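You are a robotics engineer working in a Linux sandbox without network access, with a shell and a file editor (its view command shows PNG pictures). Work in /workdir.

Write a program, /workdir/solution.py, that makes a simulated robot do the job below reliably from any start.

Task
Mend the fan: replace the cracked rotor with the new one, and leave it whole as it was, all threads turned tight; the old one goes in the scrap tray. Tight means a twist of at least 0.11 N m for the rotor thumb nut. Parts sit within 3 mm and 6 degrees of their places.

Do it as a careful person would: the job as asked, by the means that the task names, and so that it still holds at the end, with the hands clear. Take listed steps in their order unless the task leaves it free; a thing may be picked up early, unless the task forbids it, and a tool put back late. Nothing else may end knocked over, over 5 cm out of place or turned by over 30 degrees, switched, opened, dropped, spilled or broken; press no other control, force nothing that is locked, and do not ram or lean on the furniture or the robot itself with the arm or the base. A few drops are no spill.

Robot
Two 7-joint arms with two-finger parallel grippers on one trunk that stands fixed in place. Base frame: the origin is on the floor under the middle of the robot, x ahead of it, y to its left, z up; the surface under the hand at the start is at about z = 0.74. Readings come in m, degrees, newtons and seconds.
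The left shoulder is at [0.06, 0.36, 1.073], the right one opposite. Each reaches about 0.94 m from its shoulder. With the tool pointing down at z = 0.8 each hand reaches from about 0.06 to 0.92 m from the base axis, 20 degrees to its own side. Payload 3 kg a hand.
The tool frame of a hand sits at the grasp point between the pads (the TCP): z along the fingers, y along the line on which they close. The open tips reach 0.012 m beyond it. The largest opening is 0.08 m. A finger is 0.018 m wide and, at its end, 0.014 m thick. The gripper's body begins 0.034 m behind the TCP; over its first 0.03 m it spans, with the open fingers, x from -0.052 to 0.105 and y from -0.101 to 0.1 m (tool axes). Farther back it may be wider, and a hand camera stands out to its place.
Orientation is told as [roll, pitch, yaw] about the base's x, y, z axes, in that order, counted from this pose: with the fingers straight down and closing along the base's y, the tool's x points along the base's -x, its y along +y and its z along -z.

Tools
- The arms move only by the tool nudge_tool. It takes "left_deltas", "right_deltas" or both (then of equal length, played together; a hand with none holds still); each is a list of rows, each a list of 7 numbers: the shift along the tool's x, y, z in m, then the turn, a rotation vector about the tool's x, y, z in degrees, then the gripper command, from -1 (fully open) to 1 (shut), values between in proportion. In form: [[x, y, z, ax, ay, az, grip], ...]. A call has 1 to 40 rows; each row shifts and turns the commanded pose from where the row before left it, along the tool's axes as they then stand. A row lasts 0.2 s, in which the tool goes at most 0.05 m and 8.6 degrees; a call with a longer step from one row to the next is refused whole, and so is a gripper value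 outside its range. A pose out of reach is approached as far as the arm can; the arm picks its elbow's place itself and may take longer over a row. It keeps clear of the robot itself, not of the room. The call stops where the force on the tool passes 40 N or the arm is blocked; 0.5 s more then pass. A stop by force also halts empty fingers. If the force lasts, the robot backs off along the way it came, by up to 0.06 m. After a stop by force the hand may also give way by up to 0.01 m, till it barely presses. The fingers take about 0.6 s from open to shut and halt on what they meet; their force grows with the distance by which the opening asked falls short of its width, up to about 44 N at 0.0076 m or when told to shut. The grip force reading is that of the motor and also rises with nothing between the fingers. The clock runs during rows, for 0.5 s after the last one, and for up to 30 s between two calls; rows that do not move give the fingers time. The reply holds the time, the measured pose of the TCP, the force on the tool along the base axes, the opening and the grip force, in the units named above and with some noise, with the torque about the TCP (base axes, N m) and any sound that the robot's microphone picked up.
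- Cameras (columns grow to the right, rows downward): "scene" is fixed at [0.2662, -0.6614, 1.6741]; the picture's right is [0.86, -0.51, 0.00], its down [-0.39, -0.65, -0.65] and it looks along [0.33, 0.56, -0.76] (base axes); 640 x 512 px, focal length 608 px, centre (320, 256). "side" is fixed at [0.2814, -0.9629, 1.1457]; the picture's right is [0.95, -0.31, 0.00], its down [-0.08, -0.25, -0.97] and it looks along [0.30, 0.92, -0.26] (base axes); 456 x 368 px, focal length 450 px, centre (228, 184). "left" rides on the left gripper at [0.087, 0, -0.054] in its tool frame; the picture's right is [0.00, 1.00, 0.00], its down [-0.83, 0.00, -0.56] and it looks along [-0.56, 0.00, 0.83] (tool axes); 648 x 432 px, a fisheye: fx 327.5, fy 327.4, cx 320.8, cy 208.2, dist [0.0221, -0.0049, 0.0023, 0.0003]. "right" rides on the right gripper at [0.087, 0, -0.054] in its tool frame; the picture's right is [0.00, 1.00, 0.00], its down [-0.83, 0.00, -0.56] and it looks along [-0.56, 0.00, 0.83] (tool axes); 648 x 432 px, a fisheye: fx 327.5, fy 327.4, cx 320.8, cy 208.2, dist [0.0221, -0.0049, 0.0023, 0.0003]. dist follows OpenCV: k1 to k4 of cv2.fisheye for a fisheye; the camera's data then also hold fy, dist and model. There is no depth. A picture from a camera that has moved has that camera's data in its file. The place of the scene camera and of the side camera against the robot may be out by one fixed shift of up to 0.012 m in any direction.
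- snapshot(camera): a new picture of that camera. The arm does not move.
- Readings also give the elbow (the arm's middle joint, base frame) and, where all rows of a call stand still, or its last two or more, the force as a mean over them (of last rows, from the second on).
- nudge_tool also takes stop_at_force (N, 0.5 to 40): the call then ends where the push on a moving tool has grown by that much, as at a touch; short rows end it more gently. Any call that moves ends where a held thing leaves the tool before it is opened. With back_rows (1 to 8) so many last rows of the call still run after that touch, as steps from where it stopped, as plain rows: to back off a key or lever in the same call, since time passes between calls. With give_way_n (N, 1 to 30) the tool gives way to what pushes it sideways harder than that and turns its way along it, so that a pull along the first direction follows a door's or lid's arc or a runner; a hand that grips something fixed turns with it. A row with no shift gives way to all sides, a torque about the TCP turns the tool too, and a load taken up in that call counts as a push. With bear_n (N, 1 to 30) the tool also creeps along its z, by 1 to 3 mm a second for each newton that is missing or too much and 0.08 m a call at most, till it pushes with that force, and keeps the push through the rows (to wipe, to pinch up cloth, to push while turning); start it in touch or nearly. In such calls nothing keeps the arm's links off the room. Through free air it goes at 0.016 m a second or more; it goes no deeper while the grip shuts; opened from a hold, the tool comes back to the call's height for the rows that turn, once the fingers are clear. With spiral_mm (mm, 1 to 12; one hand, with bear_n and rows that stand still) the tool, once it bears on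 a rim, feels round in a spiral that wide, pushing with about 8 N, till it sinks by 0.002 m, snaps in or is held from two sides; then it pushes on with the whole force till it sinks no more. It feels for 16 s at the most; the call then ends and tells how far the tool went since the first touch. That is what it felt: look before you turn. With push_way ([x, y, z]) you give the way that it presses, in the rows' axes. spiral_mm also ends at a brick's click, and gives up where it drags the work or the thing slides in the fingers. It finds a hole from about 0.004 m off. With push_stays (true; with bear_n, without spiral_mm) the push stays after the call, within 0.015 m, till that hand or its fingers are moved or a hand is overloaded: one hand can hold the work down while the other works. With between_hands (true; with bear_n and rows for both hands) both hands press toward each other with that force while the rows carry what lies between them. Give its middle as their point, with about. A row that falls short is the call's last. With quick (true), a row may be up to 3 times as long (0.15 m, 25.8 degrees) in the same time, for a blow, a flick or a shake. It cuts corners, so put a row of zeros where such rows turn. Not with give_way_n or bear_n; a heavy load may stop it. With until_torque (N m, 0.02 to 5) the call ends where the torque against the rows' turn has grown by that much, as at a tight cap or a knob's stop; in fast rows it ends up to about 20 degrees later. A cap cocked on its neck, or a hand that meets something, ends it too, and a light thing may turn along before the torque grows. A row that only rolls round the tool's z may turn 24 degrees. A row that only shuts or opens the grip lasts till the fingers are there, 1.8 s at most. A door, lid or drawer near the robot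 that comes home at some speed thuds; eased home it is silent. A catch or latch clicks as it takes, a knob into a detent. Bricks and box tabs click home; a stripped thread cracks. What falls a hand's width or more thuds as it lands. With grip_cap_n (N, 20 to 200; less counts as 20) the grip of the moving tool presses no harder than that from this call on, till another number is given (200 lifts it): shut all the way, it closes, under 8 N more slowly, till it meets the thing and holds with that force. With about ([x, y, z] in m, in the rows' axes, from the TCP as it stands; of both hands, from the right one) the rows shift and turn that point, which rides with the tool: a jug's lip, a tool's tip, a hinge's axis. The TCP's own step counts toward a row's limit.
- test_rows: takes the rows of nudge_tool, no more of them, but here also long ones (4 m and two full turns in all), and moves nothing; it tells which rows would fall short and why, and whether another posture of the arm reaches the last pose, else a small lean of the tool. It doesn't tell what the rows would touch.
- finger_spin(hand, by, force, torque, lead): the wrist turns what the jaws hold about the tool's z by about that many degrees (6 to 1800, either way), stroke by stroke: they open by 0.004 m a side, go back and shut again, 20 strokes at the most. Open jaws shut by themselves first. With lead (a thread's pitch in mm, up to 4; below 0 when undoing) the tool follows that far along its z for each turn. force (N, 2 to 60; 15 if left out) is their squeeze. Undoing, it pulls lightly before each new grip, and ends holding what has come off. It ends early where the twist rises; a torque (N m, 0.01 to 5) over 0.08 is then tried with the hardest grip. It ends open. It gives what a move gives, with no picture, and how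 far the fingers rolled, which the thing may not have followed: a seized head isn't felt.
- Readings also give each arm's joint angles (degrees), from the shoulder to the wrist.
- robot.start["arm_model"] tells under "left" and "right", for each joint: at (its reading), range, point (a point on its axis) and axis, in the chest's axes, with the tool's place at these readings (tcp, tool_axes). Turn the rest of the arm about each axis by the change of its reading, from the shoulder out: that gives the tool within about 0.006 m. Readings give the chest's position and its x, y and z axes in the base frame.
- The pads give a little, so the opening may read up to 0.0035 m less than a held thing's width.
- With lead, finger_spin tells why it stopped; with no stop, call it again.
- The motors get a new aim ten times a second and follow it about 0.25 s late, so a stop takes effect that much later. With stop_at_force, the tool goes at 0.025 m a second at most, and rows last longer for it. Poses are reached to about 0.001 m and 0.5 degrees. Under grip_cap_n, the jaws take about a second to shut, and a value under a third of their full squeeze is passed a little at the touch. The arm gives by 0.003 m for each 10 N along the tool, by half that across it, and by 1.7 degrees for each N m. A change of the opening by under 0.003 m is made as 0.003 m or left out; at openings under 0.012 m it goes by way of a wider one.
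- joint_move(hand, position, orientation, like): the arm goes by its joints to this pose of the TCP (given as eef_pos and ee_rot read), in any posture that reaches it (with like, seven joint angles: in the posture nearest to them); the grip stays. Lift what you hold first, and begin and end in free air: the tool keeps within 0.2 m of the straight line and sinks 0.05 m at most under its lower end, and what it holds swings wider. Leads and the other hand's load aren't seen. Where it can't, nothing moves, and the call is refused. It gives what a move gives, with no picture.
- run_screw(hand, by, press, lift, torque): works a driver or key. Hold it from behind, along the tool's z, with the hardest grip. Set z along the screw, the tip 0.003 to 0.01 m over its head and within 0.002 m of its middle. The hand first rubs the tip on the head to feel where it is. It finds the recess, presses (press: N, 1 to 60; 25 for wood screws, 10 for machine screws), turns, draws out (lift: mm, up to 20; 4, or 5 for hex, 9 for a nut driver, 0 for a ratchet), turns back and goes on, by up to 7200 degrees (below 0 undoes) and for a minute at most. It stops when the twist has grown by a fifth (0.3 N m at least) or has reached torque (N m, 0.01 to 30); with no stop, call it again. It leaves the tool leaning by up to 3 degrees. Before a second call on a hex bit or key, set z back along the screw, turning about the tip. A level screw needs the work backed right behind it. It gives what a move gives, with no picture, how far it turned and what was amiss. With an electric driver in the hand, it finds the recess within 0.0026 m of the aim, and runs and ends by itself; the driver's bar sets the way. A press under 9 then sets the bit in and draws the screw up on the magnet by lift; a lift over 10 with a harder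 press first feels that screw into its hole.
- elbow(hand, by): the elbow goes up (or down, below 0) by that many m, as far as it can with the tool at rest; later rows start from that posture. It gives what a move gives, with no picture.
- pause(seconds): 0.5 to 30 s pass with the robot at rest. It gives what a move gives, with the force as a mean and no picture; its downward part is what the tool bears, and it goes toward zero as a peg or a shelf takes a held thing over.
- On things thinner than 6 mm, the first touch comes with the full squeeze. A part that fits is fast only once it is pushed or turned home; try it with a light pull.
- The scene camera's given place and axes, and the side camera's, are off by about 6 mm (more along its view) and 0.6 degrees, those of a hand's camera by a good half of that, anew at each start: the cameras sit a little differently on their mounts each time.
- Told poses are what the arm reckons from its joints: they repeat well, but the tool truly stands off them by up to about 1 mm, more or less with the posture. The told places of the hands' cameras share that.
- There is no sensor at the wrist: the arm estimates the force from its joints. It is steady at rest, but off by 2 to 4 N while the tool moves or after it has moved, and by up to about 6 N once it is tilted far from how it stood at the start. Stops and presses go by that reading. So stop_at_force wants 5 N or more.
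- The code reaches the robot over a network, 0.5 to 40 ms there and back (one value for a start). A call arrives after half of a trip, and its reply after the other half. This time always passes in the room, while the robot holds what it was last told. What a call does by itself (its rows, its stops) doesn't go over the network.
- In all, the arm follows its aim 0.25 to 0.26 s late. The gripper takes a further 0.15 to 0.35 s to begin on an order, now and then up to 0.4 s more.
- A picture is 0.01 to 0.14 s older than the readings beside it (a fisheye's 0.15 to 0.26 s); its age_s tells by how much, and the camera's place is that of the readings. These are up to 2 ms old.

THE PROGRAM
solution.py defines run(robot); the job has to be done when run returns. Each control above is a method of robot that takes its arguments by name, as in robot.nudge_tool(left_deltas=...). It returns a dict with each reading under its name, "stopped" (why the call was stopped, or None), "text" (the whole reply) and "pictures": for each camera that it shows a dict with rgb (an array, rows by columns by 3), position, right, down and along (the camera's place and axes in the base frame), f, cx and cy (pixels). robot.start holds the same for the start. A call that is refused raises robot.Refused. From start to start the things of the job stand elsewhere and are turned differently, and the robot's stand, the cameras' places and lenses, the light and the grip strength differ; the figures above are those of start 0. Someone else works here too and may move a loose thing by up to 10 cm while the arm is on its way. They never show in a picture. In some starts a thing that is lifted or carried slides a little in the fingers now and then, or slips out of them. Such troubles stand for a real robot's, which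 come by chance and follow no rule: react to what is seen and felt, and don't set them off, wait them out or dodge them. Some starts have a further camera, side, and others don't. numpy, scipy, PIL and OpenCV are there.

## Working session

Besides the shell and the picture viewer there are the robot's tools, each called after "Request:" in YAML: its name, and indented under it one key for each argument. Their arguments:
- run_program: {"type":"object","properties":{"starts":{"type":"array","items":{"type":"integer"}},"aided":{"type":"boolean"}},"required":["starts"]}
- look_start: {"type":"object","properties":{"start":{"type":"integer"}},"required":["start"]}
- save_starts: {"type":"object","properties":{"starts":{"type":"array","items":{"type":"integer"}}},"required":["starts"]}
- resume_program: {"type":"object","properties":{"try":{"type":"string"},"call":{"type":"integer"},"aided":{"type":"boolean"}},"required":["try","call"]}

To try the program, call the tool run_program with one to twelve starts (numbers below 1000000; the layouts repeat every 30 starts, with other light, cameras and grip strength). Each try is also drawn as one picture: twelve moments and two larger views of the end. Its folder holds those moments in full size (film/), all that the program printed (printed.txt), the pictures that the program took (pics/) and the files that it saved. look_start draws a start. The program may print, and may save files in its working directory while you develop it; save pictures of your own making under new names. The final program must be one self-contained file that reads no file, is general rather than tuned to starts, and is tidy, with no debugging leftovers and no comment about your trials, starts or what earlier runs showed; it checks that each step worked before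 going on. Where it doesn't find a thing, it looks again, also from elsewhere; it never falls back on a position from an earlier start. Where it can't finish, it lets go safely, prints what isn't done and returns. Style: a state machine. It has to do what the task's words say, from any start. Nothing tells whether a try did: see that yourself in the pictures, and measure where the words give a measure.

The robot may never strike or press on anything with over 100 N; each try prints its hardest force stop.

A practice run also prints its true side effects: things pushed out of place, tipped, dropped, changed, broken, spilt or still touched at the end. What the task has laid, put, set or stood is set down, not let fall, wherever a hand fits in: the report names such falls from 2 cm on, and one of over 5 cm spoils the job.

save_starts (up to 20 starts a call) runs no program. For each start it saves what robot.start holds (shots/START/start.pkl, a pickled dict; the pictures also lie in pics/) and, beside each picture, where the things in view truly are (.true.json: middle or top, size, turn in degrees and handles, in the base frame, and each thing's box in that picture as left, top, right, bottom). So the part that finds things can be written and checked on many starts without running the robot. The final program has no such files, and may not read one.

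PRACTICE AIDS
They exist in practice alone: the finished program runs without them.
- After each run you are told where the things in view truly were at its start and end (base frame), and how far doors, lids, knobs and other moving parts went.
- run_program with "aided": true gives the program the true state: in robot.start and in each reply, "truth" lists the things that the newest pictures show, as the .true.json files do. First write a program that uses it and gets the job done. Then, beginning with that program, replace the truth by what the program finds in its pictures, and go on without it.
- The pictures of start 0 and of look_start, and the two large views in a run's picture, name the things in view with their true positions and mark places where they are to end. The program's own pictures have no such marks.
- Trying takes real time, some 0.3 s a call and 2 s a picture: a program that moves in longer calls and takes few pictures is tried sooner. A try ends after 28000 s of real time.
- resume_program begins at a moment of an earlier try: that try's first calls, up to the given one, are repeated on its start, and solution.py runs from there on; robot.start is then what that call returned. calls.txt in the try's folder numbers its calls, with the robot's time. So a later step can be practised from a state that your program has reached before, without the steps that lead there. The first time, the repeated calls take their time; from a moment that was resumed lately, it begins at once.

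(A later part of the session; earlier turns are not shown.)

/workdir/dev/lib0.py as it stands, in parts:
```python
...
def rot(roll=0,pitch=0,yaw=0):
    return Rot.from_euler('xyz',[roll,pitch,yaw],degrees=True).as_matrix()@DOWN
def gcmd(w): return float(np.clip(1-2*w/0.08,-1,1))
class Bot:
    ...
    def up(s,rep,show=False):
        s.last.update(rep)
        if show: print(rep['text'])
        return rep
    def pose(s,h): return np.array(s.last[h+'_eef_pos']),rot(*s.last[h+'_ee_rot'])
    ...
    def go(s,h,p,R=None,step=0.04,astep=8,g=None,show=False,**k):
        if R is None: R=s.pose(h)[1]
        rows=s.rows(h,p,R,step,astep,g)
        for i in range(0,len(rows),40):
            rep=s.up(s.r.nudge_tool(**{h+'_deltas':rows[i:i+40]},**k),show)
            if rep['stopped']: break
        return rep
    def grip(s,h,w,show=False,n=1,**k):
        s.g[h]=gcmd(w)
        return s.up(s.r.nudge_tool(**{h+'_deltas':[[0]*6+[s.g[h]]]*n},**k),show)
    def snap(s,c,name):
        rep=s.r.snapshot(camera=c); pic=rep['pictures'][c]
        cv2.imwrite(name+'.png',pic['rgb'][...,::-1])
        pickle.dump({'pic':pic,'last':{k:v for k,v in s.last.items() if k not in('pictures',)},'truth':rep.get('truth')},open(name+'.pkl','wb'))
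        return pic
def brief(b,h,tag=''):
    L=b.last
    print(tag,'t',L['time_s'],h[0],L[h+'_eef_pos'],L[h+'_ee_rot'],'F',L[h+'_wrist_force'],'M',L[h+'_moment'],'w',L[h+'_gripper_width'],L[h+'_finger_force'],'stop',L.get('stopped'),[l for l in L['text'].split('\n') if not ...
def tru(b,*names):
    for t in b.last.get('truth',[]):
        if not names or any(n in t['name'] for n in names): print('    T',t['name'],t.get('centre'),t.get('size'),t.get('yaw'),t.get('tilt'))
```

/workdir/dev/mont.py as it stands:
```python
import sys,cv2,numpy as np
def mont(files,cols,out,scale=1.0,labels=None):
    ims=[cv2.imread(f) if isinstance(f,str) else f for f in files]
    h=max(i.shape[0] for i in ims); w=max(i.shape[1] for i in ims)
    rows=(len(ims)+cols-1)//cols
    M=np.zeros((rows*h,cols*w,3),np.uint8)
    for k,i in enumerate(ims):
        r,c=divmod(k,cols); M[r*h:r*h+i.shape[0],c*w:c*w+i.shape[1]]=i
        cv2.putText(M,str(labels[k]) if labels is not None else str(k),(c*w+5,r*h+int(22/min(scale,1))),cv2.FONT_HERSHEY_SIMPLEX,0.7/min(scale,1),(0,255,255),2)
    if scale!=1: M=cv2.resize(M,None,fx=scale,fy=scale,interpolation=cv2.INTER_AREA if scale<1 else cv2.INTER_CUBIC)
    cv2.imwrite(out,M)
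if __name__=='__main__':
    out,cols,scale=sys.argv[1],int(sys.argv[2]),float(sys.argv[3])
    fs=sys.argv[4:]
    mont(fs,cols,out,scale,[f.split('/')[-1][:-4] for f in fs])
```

```bash
cd /workdir/runs/005_start0; head -12 printed.txt | cut -c1-400; tail -2 calls.txt; python3 ../../dev/mont.py ../../dev/m.png 2 1.0 s1.png s2.png k2.png a4.png
```

```text
 t 5.8 l [0.5099, 0.0496, 0.9998] [-0.2, 0.0, -90.2] F [0.6, -0.4, 0.5] M [0.02, 0.26, 0.15] w 0.07 0.0 stop None []
[19.3, 4.7, 15.5, 123.9, -1.5, 51.7, -54.5]
 t 8.0 l [0.5099, 0.0503, 0.9381] [-0.1, -0.3, -89.9] F [1.1, 0.5, 2.5] M [-0.16, 0.27, 0.05] w 0.07 0.1 stop None []
grip t 9.6 l [0.5099, 0.0501, 0.9396] [0.1, -0.3, -89.9] F [0.3, 1.0, 4.7] M [-0.15, 0.3, 0.0] w 0.0424 43.5 stop None []
bear t 11.7 l [0.51, 0.0501, 0.9396] [0.1, -0.4, -89.9] F [-2.0, 3.2, 20.9] M [-0.09, 0.54, -0.02] w 0.0424 44.1 stop None []
every row is in reach
 t 14.0 r [0.5101, -0.1207, 0.9501] [-0.3, 0.1, 90.2] F [-0.7, 0.1, -2.6] M [-0.07, -0.13, -0.01] w 0.04 0.1 stop None []
 t 17.8 r [0.51, -0.0681, 0.9298] [0.2, -0.1, 90.1] F [0.5, 1.1, -0.9] M [-0.17, -0.15, 0.13] w 0.04 0.0 stop None []
 t 19.6 r [0.5101, -0.0678, 0.9025] [-0.2, 0.2, 89.7] F [-1.7, 1.2, -3.8] M [-0.17, -0.29, -0.15] w 0.04 0.1 stop None []
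grip t 20.7 r [0.51, -0.0678, 0.9028] [-0.2, 0.2, 90.2] F [0.0, 2.1, -1.7] M [-0.17, -0.18, -0.12] w 0.0171 44.3 stop None []
pull t 21.4 r [0.51, -0.0678, 0.9028] [-0.1, 0.1, 90.2] F [-1.0, 4.0, -7.6] M [-0.14, -0.18, -0.12] w 0.0171 43.9 stop None []
       [0.5102, 0.0499, 0.9395] [-2.1, 2.7, 20.8]
25 29.3 s nudge_tool
26 29.3 s snapshot
```

View /workdir/dev/m.png

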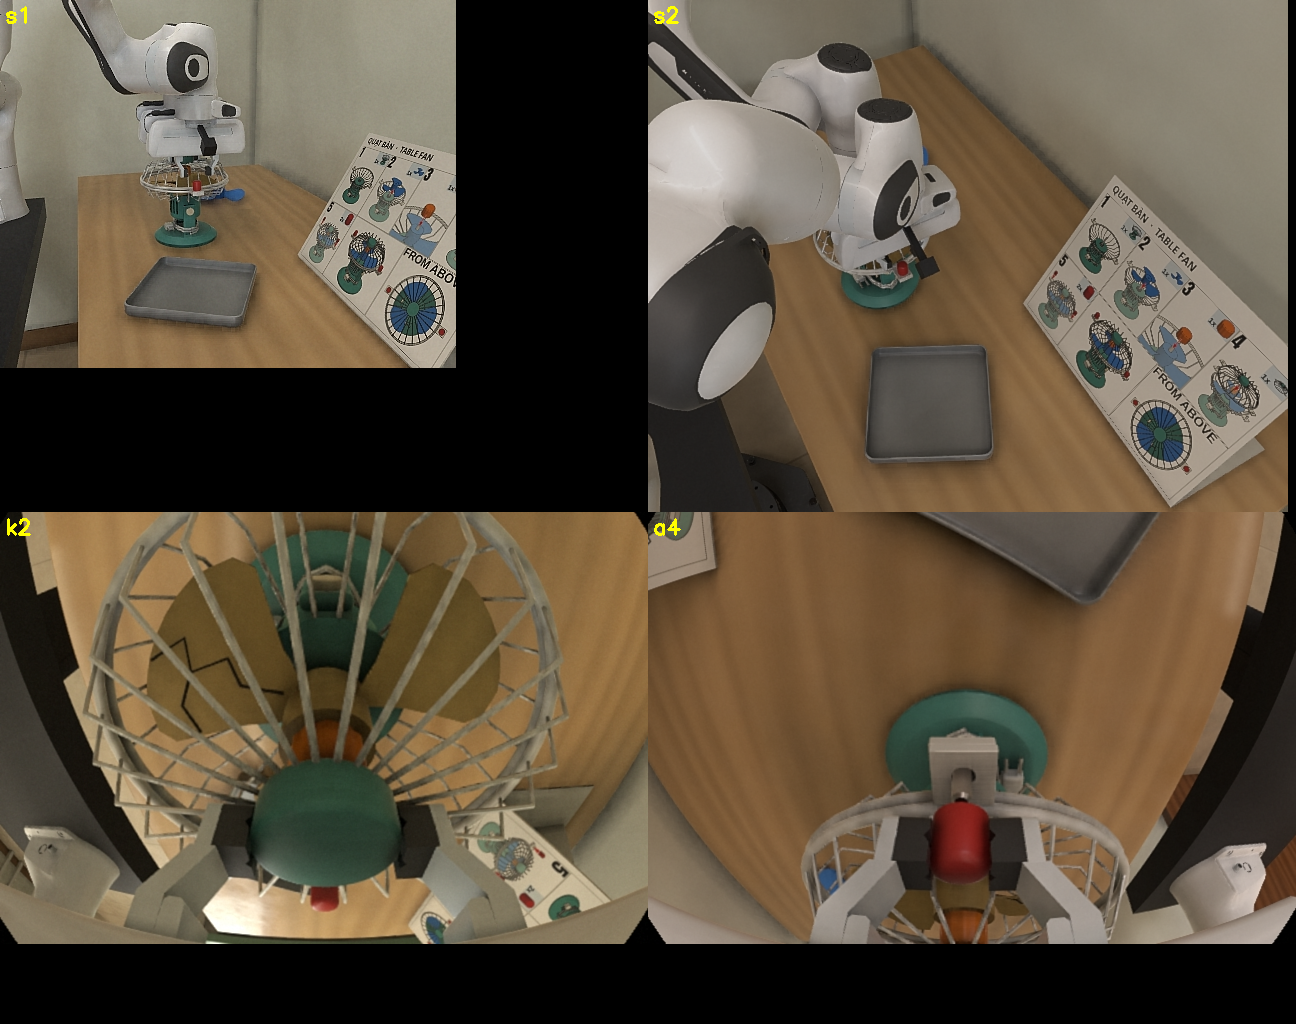

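```bash
cd /workdir; cat > dev/e4.py <<'E'
def run(robot):
    b=Bot(robot); h='right'; o='left'
    b.go(h,[0.51,-0.068,0.96]); b.snap(h,'pin1')
    b.go(h,[0.51,-0.2,0.98])
    b.go(h,[0.63,-0.14,0.98],rot(0,0,90))
    b.go(h,[0.63,-0.14,0.77],rot(0,0,90)); brief(b,h)
    b.go(h,[0.63,-0.14,0.75],stop_at_force=5,step=0.002); brief(b,h,'down')
    b.grip(h,0.04); b.go(h,[0.63,-0.14,0.80]); b.snap(h,'clipdown'); tru(b,'clip')
    b.go(h,[0.63,-0.14,1.0])
    b.grip(o,0.07); b.go(o,[0.51,0.05,1.0]);b.go(o,[0.51,0.2,1.0],g=gcmd(0.04))
    b.go(h,[0.51,0.05,1.0],g=gcmd(0.07)); b.go(h,[0.51,0.05,0.94]); b.grip(h,0)
    b.up(robot.nudge_tool(right_deltas=[[0]*6+[1]]*8,bear_n=20,push_stays=True)); brief(b,h,'bear')
    b.go(o,[0.51,0.168,0.94],rot(0,0,-90));b.go(o,[0.51,0.168,0.903],rot(0,0,-90)); b.grip(o,0)
    b.go(o,[0.51,0.168,0.93],step=0.002); brief(b,o,'pull')
    b.go(o,[0.51,0.168,0.98]); b.go(o,[0.45,0.3,0.98]);b.go(o,[0.45,0.3,0.77])
    b.go(o,[0.45,0.3,0.75],stop_at_force=5,step=0.002); brief(b,o,'down')
    b.grip(o,0.04); b.go(o,[0.45,0.3,1.0]);
    b.go(h,[0.51,0.05,0.96],step=0.004); brief(b,h,'lift guard'); b.snap(h,'g1'); tru(b,'fan')
    b.go(h,[0.51,0.05,1.03]);  b.snap(h,'g2'); b.snap('side','g3')
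    b.go(h,[0.76,0.05,1.03]); b.go(h,[0.76,0.05,0.81]); b.go(h,[0.76,0.05,0.78],stop_at_force=5,step=0.002); brief(b,h,'down')
    b.grip(h,0.07); b.go(h,[0.76,0.05,0.86]); b.snap(h,'g4'); tru(b,'fan')
    b.go(h,[0.76,0.05,1.0]); b.go(h,[0.51,-0.25,1.05],rot())
    b.go(o,[0.51,0.05,1.0],rot(),g=gcmd(0.05)); b.snap(o,'n1')
    b.go(o,[0.51,0.05,0.94],rot()); b.snap(o,'n2')
    b.go(o,[0.51,0.05,0.909],rot()); b.snap(o,'n3'); brief(b,o); tru(b,'nut','rotor')
    print(b.last["left joints allow a turn about the tool's z of"])
E
cat dev/lib0.py dev/e4.py > solution.py
```

```text
(no output)
```

Request:
resume_program:
  try: "005_start0"
  call: 25
  aided: true

```text
start 0: the program ran to its end; ended at 91 s after 46 calls; force stops 1, the hardest at 40 N; side effects: none; picture: runs/006_start0/film.png
truly, at the start (base frame, m): new rotor middle [0.675, 0.338, 0.757], turned -151.0 degrees; fan guard middle [0.51, 0.05, 0.912], turned -90.0 degrees; rotor thumb nut middle [0.51, 0.05, 0.904], turned -90.0 degrees; guard clip middle [0.51, 0.168, 0.897], turned -90.0 degrees; guard clip middle [0.51, -0.068, 0.897], turned -90.0 degrees; cracked rotor middle [0.51, 0.043, 0.877], turned -90.0 degrees; tfan scrap top [0.465, -0.232, 0.744], turned -119.0 degrees; table fan middle [0.51, 0.05, 0.823], turned -90.0 degrees
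truly, at the end (base frame, m): new rotor middle [0.675, 0.338, 0.757], turned -151.0 degrees; fan guard middle [0.754, 0.049, 0.769], turned -90.0 degrees; rotor thumb nut middle [0.51, 0.05, 0.904], turned -90.0 degrees; guard clip middle [0.45, 0.3, 0.75], turned -90.0 degrees; guard clip middle [0.63, -0.141, 0.75], turned -90.0 degrees; cracked rotor middle [0.51, 0.043, 0.877], turned -90.0 degrees; tfan scrap top [0.465, -0.232, 0.744], turned -119.0 degrees; table fan middle [0.51, 0.05, 0.823], turned -90.0 degrees; scrap tray middle [0.465, -0.232, 0.751], turned -119.0 degrees; leaflet middle [0.798, -0.358, 0.873], turned -93.0 degrees
p stopped in row 11 (right hand): the force on the tool changed by as much as was asked; the commanded pose now lies on the row's line, as far along as the tool got ["stopped in row 11 (right hand): the force on the tool changed by as much as was asked; the commanded pose now lies on the row's line, as far along as the tool got"]
    T guard clip [0.51, 0.168, 0.897] [0.018, 0.018, 0.02] -90.0 0
    T guard clip [0.63, -0.141, 0.75] [0.018, 0.018, 0.02] -90.0 0
bear t 53.0 r [0.51, 0.0503, 0.9405] [0.1, 0.1, 89.7] F [-5.9, -4.7, 20.1] M [-0.1, 0.13, -0.11] w 0.0423 43.7 stop None ['stops so far: 1, the hardest at 40 N']
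pull t 59.0 l [0.5107, 0.1685, 0.9303] [0.0, -0.1, -89.9] F [-0.8, -0.4, 1.5] M [0.0, -0.09, -0.06] w 0.0171 44.5 stop None ['heard: pop', 'stops so far: 1, the hardest at 40 N']
down t 66.3 l [0.4496, 0.2993, 0.7551] [0.0, 0.2, -89.9] F [-0.2, 0.0, 2.1] M [-0.15, 0.04, 0.26] w 0.0171 44.4 stop stopped in row 11 (left hand): the force on the tool changed by as much as was asked; the commanded pose now lies on the row's line, as far along as the tool got ['stops so far: 1, the hardest at 40 N', "stopped in row 11 (left hand): the force on the tool changed by as much as was asked; the commanded pose now lies on the row's line, as far along as the tool got"]
lift guard t 70.9 r [0.5093, 0.0493, 0.9473] [0.2, -0.1, 89.8] F [0.4, 4.2, -6.1] M [-0.04, -0.06, 0.01] w 0.0423 44.0 stop None ['stops so far: 1, the hardest at 40 N']
    T fan guard [0.509, 0.049, 0.919] [0.26, 0.208, 0.058] -90.0 1
    T tfan scrap None [0.194, 0.194] -119.0 None
    T table fan [0.51, 0.05, 0.823] [0.26, 0.208, 0.166] -90.0 0
down t 78.9 r [0.7541, 0.048, 0.8152] [0.0, 0.1, 89.7] F [-1.6, -0.2, -4.2] M [0.07, -0.08, 0.06] w 0.0423 44.1 stop None ['right hand out of reach, approached as far as the arm can: row 11 (row 11: the arm is stretched; short by 0.003 m and 0.0 degrees)', 'stops so far: 1, the hardest at 40 N']
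    T fan guard [0.754, 0.049, 0.769] [0.26, 0.208, 0.058] -90.0 0
    T tfan scrap None [0.194, 0.194] -119.0 None
    T table fan [0.51, 0.05, 0.823] [0.26, 0.208, 0.166] -90.0 0
 t 90.8 l [0.5096, 0.05, 0.909] [-0.3, 0.1, 0.0] F [-0.9, 0.1, 1.3] M [-0.02, 0.01, 0.1] w 0.0501 0.2 stop None ['stops so far: 1, the hardest at 40 N']
    T new rotor [0.675, 0.338, 0.757] [0.151, 0.162, 0.034] -151.0 0
    T rotor thumb nut [0.51, 0.05, 0.904] [0.028, 0.028, 0.02] -90.0 0
    T cracked rotor [0.51, 0.043, 0.877] [0.151, 0.162, 0.034] -90.0 0
[280.0, -80.0]
```

```bash
cd /workdir/runs/006_start0; head -3 printed.txt | cut -c1-500; python3 ../../dev/mont.py ../../dev/m.png 3 1.0 pin1.png clipdown.png g1.png g4.png n1.png n2.png
```

```text
 t 35.1 r [0.6299, -0.1399, 0.7703] [0.0, 0.1, 90.2] F [-0.8, 2.0, -3.1] M [-0.23, -0.06, 0.02] w 0.0171 44.1 stop None []
down t 37.7 r [0.6295, -0.1401, 0.7555] [0.1, 0.1, 90.2] F [-2.8, -0.2, -2.9] M [0.14, -0.26, 0.14] w 0.0171 43.7 stop stopped in row 11 (right hand): the force on the tool changed by as much as was asked; the commanded pose now lies on the row's line, as far along as the tool got ["stopped in row 11 (right hand): the force on the tool changed by as much as was asked; the commanded pose now lies on the row's line, as far along as the tool got"]
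    T guard clip [0.51, 0.168, 0.897] [0.018, 0.018, 0.02] -90.0 0
```

View /workdir/dev/m.png

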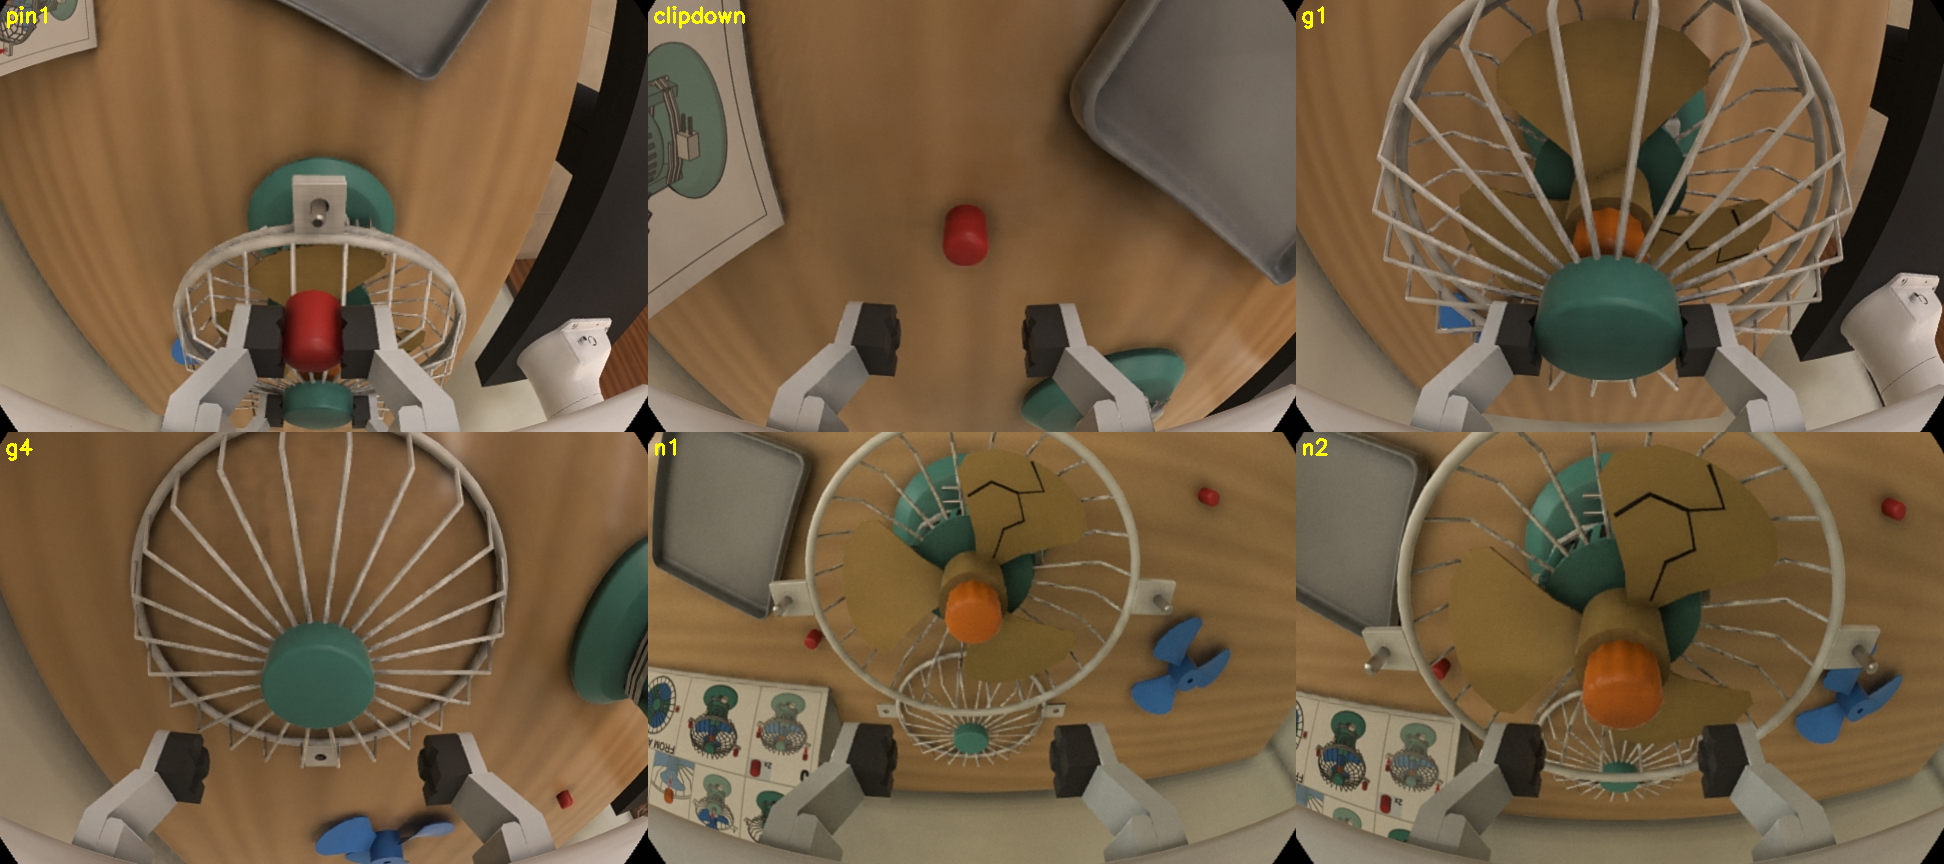

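```bash
cd /workdir; cat >> dev/lib0.py <<'E'
class Log:
    def __init__(s,r): s.r=r; s.start=r.start; s.Refused=r.Refused; s.n=0; s.f=open('log.txt','w')
    def __getattr__(s,name):
        def call(**k):
            rep=getattr(s.r,name)(**k); s.n+=1
            hs=[h for h in('left','right') if h+'_deltas' in k or k.get('hand')==h]
            a={x:(v if not x.endswith('deltas') else (len(v),np.round(np.sum(v,0)[:6],4).tolist(),round(v[-1][6],2))) for x,v in k.items()}
            print(s.n,name,a,file=s.f)
            if name!='snapshot':
                for h in hs:
                    if h+'_eef_pos' in rep: print('    t',rep['time_s'],h[0],rep[h+'_eef_pos'],rep[h+'_ee_rot'],'F',rep[h+'_wrist_force'],'M',rep[h+'_moment'],'w',rep[h+'_gripper_width'],rep[h+'_finger_force'],file=s.f)
                for l in rep['text'].split('\n'):
                    if not any(l.startswith(k) for k in('left_','right_','chest','time_s','left joints','right joints','stops so')): print('    !',l,file=s.f)
            s.f.flush()
            return rep
        return call
E
python3 - <<'E'
s=open('/workdir/dev/e4.py').read()
s=s.replace("b=Bot(robot)","robot=Log(robot); b=Bot(robot)")
import re
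s=re.sub(r"b\.snap\([^)]*\)","0",s); s=re.sub(r"brief\([^)]*\)","0",s); s=re.sub(r"tru\([^)]*\)","0",s)
s=s[:s.index("    b.go(h,[0.51,0.05,1.03])")]
s+='''    b.grip(h,0); b.go(h,[0.51,0.05,0.96],step=0.004)\n'''
open('/workdir/dev/e5.py','w').write(s)
E
cat dev/lib0.py dev/e5.py > solution.py
```

```text
(no output)
```

Request:
resume_program:
  try: "005_start0"
  call: 25

```text
start 0: the program ran to its end; ended at 73 s after 28 calls; force stops 0; side effects: tfan guard is still touched; picture: runs/007_start0/film.png
truly, at the start (base frame, m): new rotor middle [0.675, 0.338, 0.757], turned -151.0 degrees; fan guard middle [0.51, 0.05, 0.912], turned -90.0 degrees; rotor thumb nut middle [0.51, 0.05, 0.904], turned -90.0 degrees; guard clip middle [0.51, 0.168, 0.897], turned -90.0 degrees; guard clip middle [0.51, -0.068, 0.897], turned -90.0 degrees; cracked rotor middle [0.51, 0.043, 0.877], turned -90.0 degrees; tfan scrap top [0.465, -0.232, 0.744], turned -119.0 degrees; table fan middle [0.51, 0.05, 0.823], turned -90.0 degrees
truly, at the end (base frame, m): new rotor middle [0.675, 0.338, 0.757], turned -151.0 degrees; fan guard middle [0.511, 0.048, 0.934], turned -90.0 degrees; rotor thumb nut middle [0.51, 0.05, 0.904], turned -90.0 degrees; guard clip middle [0.45, 0.3, 0.75], turned -90.0 degrees; guard clip middle [0.63, -0.141, 0.75], turned -90.0 degrees; cracked rotor middle [0.51, 0.043, 0.877], turned -90.0 degrees; tfan scrap top [0.465, -0.232, 0.744], turned -119.0 degrees; table fan middle [0.51, 0.05, 0.823], turned -90.0 degrees; scrap tray middle [0.465, -0.232, 0.751], turned -119.0 degrees
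```

```bash
cd /workdir; sed -n '11,100p' runs/007_start0/log.txt | cut -c1-260
```

```text
    ! stopped in row 11 (right hand): the force on the tool changed by as much as was asked; the commanded pose now lies on the row's line, as far along as the tool got
6 nudge_tool {'right_deltas': (1, [0.0, 0.0, 0.0, 0.0, 0.0, 0.0], 0.0)}
    t 38.2 r [0.6304, -0.1411, 0.7555] [-0.1, 0.2, 90.3] F [-1.5, 0.3, -2.2] M [0.12, 0.01, -0.14] w 0.0401 0.1
7 nudge_tool {'right_deltas': (2, [-0.0009, 0.0003, -0.0445, 0.0, 0.0, 0.0], 0.0)}
    t 39.1 r [0.6292, -0.1399, 0.7999] [-0.1, 0.2, 90.4] F [-0.5, 0.3, -2.6] M [0.0, 0.12, -0.13] w 0.0401 0.0
8 nudge_tool {'right_deltas': (6, [0.0008, -0.0011, -0.2001, 0.0, 0.0, 0.0], 0.0)}
    t 40.9 r [0.6299, -0.1401, 1.0] [-0.1, 0.2, 90.3] F [0.4, 0.1, -2.9] M [0.09, 0.15, -0.13] w 0.0401 0.0
9 nudge_tool {'left_deltas': (1, [0.0, 0.0, 0.0, 0.0, 0.0, 0.0], -0.75)}
    t 42.0 l [0.5114, 0.0496, 0.9379] [0.0, -0.3, -89.9] F [1.9, -0.3, 14.4] M [-0.06, 0.36, 0.13] w 0.0701 0.1
10 nudge_tool {'left_deltas': (2, [0.0001, -0.0014, -0.0621, 0.0, 0.0, 0.0], -0.75)}
    t 42.9 l [0.5075, 0.0506, 0.9919] [0.0, -0.4, -89.9] F [-0.1, 0.2, 0.1] M [0.08, -0.03, 0.0] w 0.0704 0.1
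11 nudge_tool {'left_deltas': (4, [0.1493, 0.0028, -0.0091, 0.0, 0.0, 0.0], 0.0)}
    t 44.2 l [0.5108, 0.1996, 1.0008] [0.0, -0.6, -90.0] F [0.7, -1.4, 0.7] M [0.08, 0.11, 0.04] w 0.0404 0.0
12 nudge_tool {'right_deltas': (6, [-0.191, 0.1194, -0.002, 0.0, 0.0, 0.0], -0.75)}
    t 45.9 r [0.5096, 0.0503, 1.0012] [-0.1, 0.3, 90.2] F [-0.2, -0.2, -2.5] M [-0.13, -0.05, 0.24] w 0.0701 0.1
13 nudge_tool {'right_deltas': (2, [-0.0, -0.0003, 0.0612, 0.0, 0.0, 0.0], -0.75)}
    t 46.8 r [0.5104, 0.0506, 0.9392] [0.0, 0.2, 90.3] F [-0.6, 0.6, -1.9] M [-0.02, -0.04, 0.13] w 0.0701 0.1
14 nudge_tool {'right_deltas': (1, [0.0, 0.0, 0.0, 0.0, 0.0, 0.0], 1.0)}
    t 48.6 r [0.5105, 0.0505, 0.9392] [-0.1, 0.2, 90.3] F [-0.4, 0.4, -2.0] M [-0.07, -0.03, 0.18] w 0.0424 43.5
15 nudge_tool {'right_deltas': (8, [0, 0, 0, 0, 0, 0], 1), 'bear_n': 20, 'push_stays': True}
    t 50.7 r [0.5107, 0.0507, 0.9392] [-0.1, 0.2, 90.3] F [-3.5, -2.9, 19.2] M [-0.19, 0.18, 0.15] w 0.0424 43.9
16 nudge_tool {'left_deltas': (2, [-0.0314, -0.0003, 0.0614, 0.0003, 0.4, 0.1], 0.0)}
    t 52.4 l [0.5101, 0.1692, 0.9394] [0.0, 0.3, -89.9] F [-1.3, -0.3, 0.2] M [-0.01, 0.01, -0.04] w 0.0404 0.0
17 nudge_tool {'left_deltas': (1, [-0.0014, -0.0001, 0.0364, -0.0003, -0.3, 0.1], 0.0)}
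    t 53.2 l [0.5103, 0.1679, 0.9038] [-0.1, -0.2, -90.4] F [-0.3, -0.1, -0.1] M [0.01, 0.03, 0.11] w 0.0404 0.1
18 nudge_tool {'left_deltas': (1, [0.0, 0.0, 0.0, 0.0, 0.0, 0.0], 1.0)}
    t 54.3 l [0.5104, 0.1679, 0.9033] [-0.1, -0.2, -89.9] F [1.5, -0.7, 0.0] M [-0.05, 0.09, 0.09] w 0.0171 44.1
19 nudge_tool {'left_deltas': (14, [0.0, -0.0004, -0.0267, 0.0, 0.0, 0.0], 1.0)}
    t 58.4 l [0.5102, 0.1676, 0.93] [0.0, -0.2, -89.9] F [0.3, 0.7, -1.0] M [-0.09, 0.1, 0.04] w 0.0171 44.0
    ! heard: pop
20 nudge_tool {'left_deltas': (2, [0.0002, -0.0002, -0.05, 0.0, 0.0, 0.0], 1.0)}
    t 59.3 l [0.5095, 0.1672, 0.9796] [-0.1, -0.2, -89.9] F [-0.6, 0.2, 0.2] M [-0.05, -0.14, 0.03] w 0.0171 43.9
21 nudge_tool {'left_deltas': (4, [0.1329, -0.0593, -0.0008, 0.0, 0.0, 0.0], 1.0)}
    t 61.4 l [0.4515, 0.3006, 0.9797] [0.0, -0.2, -89.9] F [-1.0, -1.0, -0.1] M [0.07, -0.02, 0.12] w 0.0171 44.0
22 nudge_tool {'left_deltas': (6, [0.0001, -0.0015, 0.2097, 0.0, 0.0, 0.0], 1.0)}
    t 63.1 l [0.4499, 0.2998, 0.7704] [0.1, -0.1, -89.9] F [-0.1, -0.4, 1.2] M [0.03, 0.19, 0.13] w 0.0171 43.6
23 nudge_tool {'left_deltas': (11, [0.0002, 0.0001, 0.0204, 0.0, 0.0, 0.0], 1.0), 'stop_at_force': 5}
    t 65.5 l [0.4505, 0.2996, 0.7558] [0.0, -0.1, -89.9] F [0.2, -0.3, 1.8] M [0.07, 0.09, 0.25] w 0.0171 44.6
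    ! stopped in row 10 (left hand): the force on the tool changed by as much as was asked; the commanded pose now lies on the row's line, as far along as the tool got
24 nudge_tool {'left_deltas': (1, [0.0, 0.0, 0.0, 0.0, 0.0, 0.0], 0.0)}
    t 67.4 l [0.4487, 0.3001, 0.7552] [0.0, -0.1, -89.9] F [0.4, -0.6, 1.8] M [0.08, 0.16, 0.16] w 0.0401 0.1
25 nudge_tool {'left_deltas': (7, [-0.0005, 0.0013, -0.2448, 0.0, 0.0, 0.0], 0.0)}
    t 69.4 l [0.4504, 0.2996, 1.0012] [0.0, -0.2, -89.9] F [-0.6, -0.9, 0.7] M [0.02, 0.1, -0.02] w 0.0401 0.1
26 nudge_tool {'right_deltas': (6, [0.001, 0.0005, -0.0206, 0.0, 0.0, 0.0], 1.0)}
    t 71.1 r [0.5092, 0.0495, 0.9483] [-0.2, -0.1, 90.5] F [-0.3, 3.7, -5.5] M [0.21, 0.07, -0.03] w 0.0424 43.5
27 nudge_tool {'right_deltas': (1, [0.0, 0.0, 0.0, 0.0, 0.0, 0.0], 1.0)}
    t 71.8 r [0.5092, 0.0496, 0.9484] [-0.2, -0.1, 90.5] F [-0.5, 3.6, -5.3] M [0.2, 0.06, -0.04] w 0.0424 43.9
28 nudge_tool {'right_deltas': (3, [-0.0004, -0.0008, -0.0116, 0.0, 0.0, 0.0], 1.0)}
    t 73.0 r [0.5107, 0.0488, 0.961] [-0.2, 0.1, 90.5] F [-1.1, 0.4, -2.9] M [0.02, -0.07, -0.04] w 0.0424 44.0
```

```bash
cd /workdir; tail -4 runs/006_start0/calls.txt; cat > dev/e6.py <<'E'
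def run(robot):
    robot=Log(robot); b=Bot(robot); h='left'
    b.go(h,[0.51,0.05,0.910],rot())
    b.grip(h,0); b.snap(h,'u0')
    for i in range(6):
        b.up(robot.nudge_tool(left_deltas=[[0,0,0,0,0,-5,1]]))
    b.snap(h,'u1'); tru(b,'nut','rotor','table')
    for i in range(6):
        b.up(robot.finger_spin(hand=h,by=-360,lead=-1.5)); tru(b,'nut','crack'); b.snap(h,'u2_%d'%i)
        if b.last['left_gripper_width']<0.03: break
    b.g[h]=1 if b.last['left_gripper_width']<0.03 else gcmd(b.last['left_gripper_width'])
    p,R=b.pose(h); b.go(h,p+[0,0,0.04]); b.snap(h,'u3'); tru(b,'nut','crack')
E
cat dev/lib0.py dev/e6.py > solution.py
```

```text
68 90.1 s nudge_tool
69 90.1 s snapshot
70 90.8 s nudge_tool
71 90.8 s snapshot
```

Request:
resume_program:
  try: "006_start0"
  call: 70
  aided: true

```text
start 0: the program ran to its end; ended at 297 s after 24 calls; force stops 1, the hardest at 40 N; side effects: tfan nut is still touched; picture: runs/008_start0/film.png
truly, at the start (base frame, m): new rotor middle [0.675, 0.338, 0.757], turned -151.0 degrees; fan guard middle [0.51, 0.05, 0.912], turned -90.0 degrees; rotor thumb nut middle [0.51, 0.05, 0.904], turned -90.0 degrees; guard clip middle [0.51, 0.168, 0.897], turned -90.0 degrees; guard clip middle [0.51, -0.068, 0.897], turned -90.0 degrees; cracked rotor middle [0.51, 0.043, 0.877], turned -90.0 degrees; tfan scrap top [0.465, -0.232, 0.744], turned -119.0 degrees; table fan middle [0.51, 0.05, 0.823], turned -90.0 degrees
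truly, at the end (base frame, m): new rotor middle [0.675, 0.338, 0.757], turned -151.0 degrees; fan guard middle [0.754, 0.047, 0.769], turned -90.0 degrees; rotor thumb nut middle [0.51, 0.05, 0.957], turned -62.0 degrees; guard clip middle [0.45, 0.3, 0.75], turned -90.0 degrees; guard clip middle [0.63, -0.141, 0.75], turned -90.0 degrees; cracked rotor middle [0.51, 0.043, 0.877], turned -90.0 degrees; tfan scrap top [0.465, -0.232, 0.744], turned -119.0 degrees; table fan middle [0.51, 0.05, 0.823], turned -90.0 degrees; scrap tray middle [0.465, -0.232, 0.751], turned -119.0 degrees; leaflet middle [0.798, -0.358, 0.873], turned -93.0 degrees
    T new rotor [0.675, 0.338, 0.757] [0.151, 0.162, 0.034] -151.0 0
    T rotor thumb nut [0.51, 0.05, 0.904] [0.028, 0.028, 0.02] -60.0 0
    T cracked rotor [0.51, 0.043, 0.877] [0.151, 0.162, 0.034] -90.0 0
    T table fan [0.51, 0.05, 0.823] [0.26, 0.208, 0.166] -90.0 0
    T rotor thumb nut [0.51, 0.05, 0.906] [0.028, 0.028, 0.02] -61.0 0
    T cracked rotor [0.51, 0.043, 0.877] [0.151, 0.162, 0.034] -90.0 0
    T rotor thumb nut [0.51, 0.05, 0.907] [0.028, 0.028, 0.02] -61.0 0
    T cracked rotor [0.51, 0.043, 0.877] [0.151, 0.162, 0.034] -90.0 0
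    T rotor thumb nut [0.51, 0.05, 0.908] [0.028, 0.028, 0.02] -61.0 0
    T cracked rotor [0.51, 0.043, 0.877] [0.151, 0.162, 0.034] -90.0 0
    T rotor thumb nut [0.51, 0.05, 0.909] [0.028, 0.028, 0.02] -61.0 0
    T cracked rotor [0.51, 0.043, 0.877] [0.151, 0.162, 0.034] -90.0 0
    T rotor thumb nut [0.51, 0.05, 0.911] [0.028, 0.028, 0.02] -61.0 0
    T cracked rotor [0.51, 0.043, 0.877] [0.151, 0.162, 0.034] -90.0 0
    T rotor thumb nut [0.51, 0.05, 0.917] [0.028, 0.028, 0.02] -62.0 1
    T cracked rotor [0.51, 0.043, 0.877] [0.151, 0.162, 0.034] -90.0 0
    T rotor thumb nut [0.51, 0.05, 0.957] [0.028, 0.028, 0.02] -62.0 1
    T cracked rotor [0.51, 0.043, 0.877] [0.151, 0.162, 0.034] -90.0 0
```

```bash
cd /workdir; cat runs/008_start0/log.txt | cut -c1-330
```

```text
1 nudge_tool {'left_deltas': (1, [-0.0003, -0.0003, -0.0005, 0.1, 0.0002, -0.2], -0.25)}
    t 92.2 l [0.51, 0.0504, 0.9104] [-0.4, 0.2, 0.4] F [1.0, -1.3, 1.8] M [-0.09, 0.16, 0.19] w 0.0501 0.1
2 nudge_tool {'left_deltas': (1, [0.0, 0.0, 0.0, 0.0, 0.0, 0.0], 1.0)}
    t 94.0 l [0.5104, 0.0507, 0.9099] [-0.3, 0.3, 0.4] F [0.9, 1.9, 1.5] M [-0.02, 0.12, 0.19] w 0.0271 43.9
3 snapshot {'camera': 'left'}
4 nudge_tool {'left_deltas': (1, [0, 0, 0, 0, 0, -5], 1)}
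    t 94.8 l [0.5104, 0.0507, 0.9099] [-0.4, 0.2, 4.7] F [0.8, -0.1, 1.1] M [0.1, 0.14, 0.0] w 0.0272 43.8
5 nudge_tool {'left_deltas': (1, [0, 0, 0, 0, 0, -5], 1)}
    t 95.5 l [0.5104, 0.0507, 0.91] [-0.4, 0.3, 10.2] F [-0.6, -1.3, 0.4] M [0.04, 0.2, -0.08] w 0.0272 43.8
6 nudge_tool {'left_deltas': (1, [0, 0, 0, 0, 0, -5], 1)}
    t 96.2 l [0.5104, 0.0506, 0.91] [-0.4, 0.2, 15.3] F [0.3, -0.7, 0.6] M [0.14, 0.06, -0.06] w 0.0272 43.5
7 nudge_tool {'left_deltas': (1, [0, 0, 0, 0, 0, -5], 1)}
    t 96.9 l [0.5104, 0.0506, 0.91] [-0.4, 0.3, 20.0] F [-0.9, -2.2, 0.3] M [0.18, 0.01, -0.08] w 0.0272 44.3
8 nudge_tool {'left_deltas': (1, [0, 0, 0, 0, 0, -5], 1)}
    t 97.6 l [0.5104, 0.0506, 0.91] [-0.4, 0.3, 25.4] F [0.0, -2.1, 0.7] M [0.25, 0.13, 0.09] w 0.0272 44.3
9 nudge_tool {'left_deltas': (1, [0, 0, 0, 0, 0, -5], 1)}
    t 98.3 l [0.5104, 0.0506, 0.91] [-0.4, 0.3, 30.3] F [-0.5, -1.1, 0.0] M [0.07, 0.04, 0.13] w 0.0272 44.1
10 snapshot {'camera': 'left'}
11 finger_spin {'hand': 'left', 'by': -360, 'lead': -1.5}
    t 130.8 l [0.5104, 0.0506, 0.9119] [-0.7, -0.1, 30.3] F [-1.4, -0.8, 1.0] M [0.18, -0.08, 0.03] w 0.0426 0.1
    ! fingers rolled: -360.0
    ! strokes: 3
12 snapshot {'camera': 'left'}
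13 finger_spin {'hand': 'left', 'by': -360, 'lead': -1.5}
    t 164.0 l [0.5103, 0.0506, 0.9131] [-0.4, -0.2, 30.8] F [-0.5, -1.0, 0.7] M [0.12, 0.03, 0.1] w 0.0426 0.1
    ! fingers rolled: -360.0
    ! strokes: 3
14 snapshot {'camera': 'left'}
15 finger_spin {'hand': 'left', 'by': -360, 'lead': -1.5}
    t 197.1 l [0.511, 0.0509, 0.9146] [-0.2, -0.3, 31.1] F [-0.6, -0.7, 0.2] M [-0.02, 0.0, 0.16] w 0.0426 0.1
    ! fingers rolled: -360.0
    ! strokes: 3
16 snapshot {'camera': 'left'}
17 finger_spin {'hand': 'left', 'by': -360, 'lead': -1.5}
    t 231.4 l [0.5106, 0.0507, 0.9168] [0.2, -0.7, 31.6] F [0.7, -0.6, -0.2] M [0.09, 0.18, 0.03] w 0.0424 0.1
    ! fingers rolled: -360.0
    ! strokes: 3
18 snapshot {'camera': 'left'}
19 finger_spin {'hand': 'left', 'by': -360, 'lead': -1.5}
    t 264.4 l [0.5102, 0.0506, 0.9183] [0.5, -1.2, 31.9] F [-0.1, -0.7, 0.1] M [0.01, 0.03, 0.22] w 0.0425 0.0
    ! fingers rolled: -360.0
    ! strokes: 3
20 snapshot {'camera': 'left'}
21 finger_spin {'hand': 'left', 'by': -360, 'lead': -1.5}
    t 295.8 l [0.5095, 0.0501, 0.9249] [0.5, -1.2, 32.3] F [0.8, -0.6, 0.8] M [0.02, 0.25, 0.13] w 0.0274 17.5
    ! fingers rolled: -360.0
    ! strokes: 3
    ! stopped: it has come off its thread and is still held
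22 snapshot {'camera': 'left'}
23 nudge_tool {'left_deltas': (2, [-0.0008, 0.0003, -0.04, 0.0, 0.0, 0.0], 1)}
    t 296.7 l [0.5094, 0.0503, 0.9654] [0.6, -1.2, 32.3] F [0.6, -0.2, 0.6] M [0.08, 0.06, 0.0] w 0.027 42.5
24 snapshot {'camera': 'left'}
```

```bash
cd /workdir; tail -1 runs/008_start0/calls.txt; cat > dev/e7.py <<'E'
def run(robot):
    robot=Log(robot); b=Bot(robot); h='left'; o='right'
    b.go(h,[0.51,0.05,1.0],rot());b.go(h,[0.42,0.42,1.0],rot());b.go(h,[0.42,0.42,0.775],rot())
    b.go(h,[0.42,0.42,0.75],stop_at_force=5,step=0.002)
    b.grip(h,0.05); b.go(h,[0.42,0.42,0.8],rot()); b.snap(h,'nutdown');  b.go(h,[0.5,0.35,1.0],rot())
    b.go(o,[0.51,0.05,1.0],rot(),g=gcmd(0.06)); b.go(o,[0.51,0.05,0.93],rot()); b.snap(o,'s1')
    b.go(o,[0.51,0.05,0.897],rot(),stop_at_force=6); b.snap(o,'s2')
    b.go(o,[0.51,0.05,0.885],rot(),stop_at_force=6); b.snap(o,'s3')
    b.grip(o,0); b.snap(o,'s4'); tru(b,'crack')
    b.go(o,[0.51,0.05,0.91],step=0.003); tru(b,'crack','table')
    b.go(o,[0.51,0.05,0.94],step=0.003); b.snap(o,'s5')
    b.go(o,[0.51,0.05,1.0]); b.go(o,[0.465,-0.232,1.0]); b.go(o,[0.465,-0.232,0.8]);b.snap(o,'s6')
    b.go(o,[0.465,-0.232,0.76],stop_at_force=5,step=0.002); b.grip(o,0.06); b.go(o,[0.465,-0.232,1.0]); b.snap(o,'s7'); tru(b,'crack')
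    b.go(o,[0.51,0.05,1.0],rot(0,0,90));b.go(o,[0.51,0.05,0.93],rot(0,0,90)); b.snap(o,'s8')
    b.go(o,[0.51,0.05,1.0],rot(0,0,0));b.go(o,[0.51,0.05,0.93],rot(0,0,0)); b.snap(o,'s9')
    b.go(o,[0.51,-0.068,0.92],rot(0,0,0)); b.snap(o,'s10')
    b.go(o,[0.51,-0.068,1.0],rot(0,0,0)); b.go(o,[0.5,-0.3,1.0],rot(0,0,0))
E
cat dev/lib0.py dev/e7.py > solution.py
```

```text
94 296.7 s snapshot
```

Request:
resume_program:
  try: "008_start0"
  call: 93
  aided: true

```text
start 0: the program ran to its end; ended at 346 s after 38 calls; force stops 0; side effects: none; picture: runs/009_start0/film.png
truly, at the start (base frame, m): new rotor middle [0.675, 0.338, 0.757], turned -151.0 degrees; fan guard middle [0.51, 0.05, 0.912], turned -90.0 degrees; rotor thumb nut middle [0.51, 0.05, 0.904], turned -90.0 degrees; guard clip middle [0.51, 0.168, 0.897], turned -90.0 degrees; guard clip middle [0.51, -0.068, 0.897], turned -90.0 degrees; cracked rotor middle [0.51, 0.043, 0.877], turned -90.0 degrees; tfan scrap top [0.465, -0.232, 0.744], turned -119.0 degrees; table fan middle [0.51, 0.05, 0.823], turned -90.0 degrees
truly, at the end (base frame, m): new rotor middle [0.675, 0.338, 0.757], turned -151.0 degrees; fan guard middle [0.754, 0.047, 0.769], turned -90.0 degrees; rotor thumb nut middle [0.42, 0.42, 0.75], turned -95.0 degrees; guard clip middle [0.45, 0.3, 0.75], turned -90.0 degrees; guard clip middle [0.63, -0.141, 0.75], turned -90.0 degrees; cracked rotor middle [0.464, -0.238, 0.761], turned -84.0 degrees; tfan scrap top [0.465, -0.232, 0.744], turned -119.0 degrees; scrap tray middle [0.465, -0.232, 0.751], turned -119.0 degrees; leaflet middle [0.798, -0.358, 0.873], turned -93.0 degrees; table fan middle [0.51, 0.05, 0.823], turned -90.0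 degrees
    T cracked rotor [0.51, 0.044, 0.877] [0.151, 0.162, 0.034] -84.0 1
    T cracked rotor [0.51, 0.043, 0.895] [0.151, 0.162, 0.034] -84.0 1
    T table fan [0.51, 0.05, 0.823] [0.26, 0.208, 0.166] -90.0 0
    T cracked rotor [0.464, -0.238, 0.761] [0.151, 0.162, 0.034] -84.0 0
```

```bash
cd /workdir/runs/009_start0; sed -n '8,9p;24,56p' log.txt | cut -c1-200; python3 ../../dev/mont.py ../../dev/m.png 3 1.0 nutdown.png s1.png s4.png s5.png s9.png s10.png
```

```text
    t 305.8 l [0.4196, 0.4211, 0.7585] [0.2, 0.0, -0.2] F [0.5, 0.2, 1.0] M [-0.01, 0.14, 0.16] w 0.027 42.5
    ! stopped in row 11 (left hand): the force on the tool changed by as much as was asked; the commanded pose now lies on the row's line, as far along as the tool got
13 snapshot {'camera': 'right'}
14 nudge_tool {'right_deltas': (1, [0.0001, -0.0009, 0.0121, 0.0, 0.0, 0.0], -0.5), 'stop_at_force': 6}
    t 317.5 r [0.51, 0.0503, 0.8888] [-0.1, 0.0, 0.0] F [0.7, 1.1, -1.4] M [-0.06, -0.02, 0.04] w 0.0603 0.0
    ! stopped in row 1 (right hand): the force on the tool changed by as much as was asked; the commanded pose now lies on the row's line, as far along as the tool got
15 snapshot {'camera': 'right'}
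16 nudge_tool {'right_deltas': (1, [0.0, 0.0, 0.0, 0.0, 0.0, 0.0], 1.0)}
    t 318.6 r [0.5102, 0.0501, 0.8902] [-0.2, -0.2, -0.1] F [-0.7, -0.7, 1.6] M [-0.01, -0.18, -0.09] w 0.0371 44.1
17 snapshot {'camera': 'right'}
18 nudge_tool {'right_deltas': (7, [0.0001, -0.0002, -0.0198, 0.0, 0.0, 0.0], 1.0)}
    t 320.5 r [0.51, 0.0497, 0.9082] [-0.2, -0.1, -0.1] F [-1.1, 0.0, -3.7] M [0.07, 0.02, -0.2] w 0.0371 43.9
19 nudge_tool {'right_deltas': (11, [-0.0001, 0.0002, -0.0318, 0.0, 0.0, 0.0], 1.0)}
    t 323.2 r [0.5102, 0.0504, 0.9401] [-0.2, -0.1, -0.1] F [-1.1, 1.1, -4.0] M [-0.15, -0.09, -0.19] w 0.0371 44.0
20 snapshot {'camera': 'right'}
21 nudge_tool {'right_deltas': (2, [0.0001, -0.0006, -0.0599, 0.0, 0.0, 0.0], 1.0)}
    t 324.2 r [0.5101, 0.0495, 0.9994] [-0.2, -0.1, -0.1] F [-1.0, 0.2, -3.4] M [-0.05, -0.07, -0.08] w 0.0371 43.6
22 nudge_tool {'right_deltas': (8, [0.0446, -0.2816, 0.0003, 0.0, 0.0, 0.0], 1.0)}
    t 326.3 r [0.4648, -0.232, 1.0001] [-0.1, -0.1, -0.1] F [-0.9, 1.3, -3.7] M [-0.07, 0.07, 0.04] w 0.0371 43.7
23 nudge_tool {'right_deltas': (6, [0.0001, 0.0003, 0.2001, 0.0, 0.0, 0.0], 1.0)}
    t 328.0 r [0.4639, -0.2313, 0.8014] [-0.1, -0.2, 0.0] F [-2.9, -0.1, -3.0] M [0.01, -0.27, 0.05] w 0.0371 43.9
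24 snapshot {'camera': 'right'}
25 nudge_tool {'right_deltas': (21, [-0.001, -0.0006, 0.0414, 0.0, 0.0, 0.0], 1.0), 'stop_at_force': 5}
    t 331.6 r [0.4641, -0.2314, 0.7743] [-0.2, -0.1, -0.1] F [-2.3, 0.5, -2.1] M [0.05, -0.16, 0.04] w 0.0371 43.4
    ! stopped in row 16 (right hand): the force on the tool changed by as much as was asked; the commanded pose now lies on the row's line, as far along as the tool got
26 nudge_tool {'right_deltas': (1, [0.0, 0.0, 0.0, 0.0, 0.0, 0.0], -0.5)}
    t 332.8 r [0.4641, -0.2314, 0.7742] [-0.2, -0.1, -0.1] F [-1.7, 0.5, -2.5] M [0.07, -0.11, 0.05] w 0.0601 0.0
27 nudge_tool {'right_deltas': (6, [-0.0013, -0.0014, -0.2258, 0.0, 0.0, 0.0], -0.5)}
    t 334.5 r [0.4652, -0.2319, 0.9993] [-0.2, -0.2, 0.0] F [0.1, 1.3, -2.9] M [-0.08, 0.1, 0.04] w 0.0601 0.1
28 snapshot {'camera': 'right'}
29 nudge_tool {'right_deltas': (12, [-0.1978, 0.1643, -0.001, -0.3142, 0.0, -90.0001], -0.5)}
    t 337.5 r [0.5111, 0.05, 1.0011] [0.4, 0.0, 90.0] F [-1.4, 0.6, -2.4] M [0.05, -0.28, 0.0] w 0.0601 0.0
30 nudge_tool {'right_deltas': (2, [0.0, 0.0007, 0.0711, 0.4, -0.0, 0.0], -0.5)}
    t 338.6 r [0.51, 0.0499, 0.9297] [0.2, -0.1, 89.9] F [-2.6, 1.2, -3.8] M [0.0, -0.22, 0.09] w 0.0601 0.0
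31 snapshot {'camera': 'right'}
```

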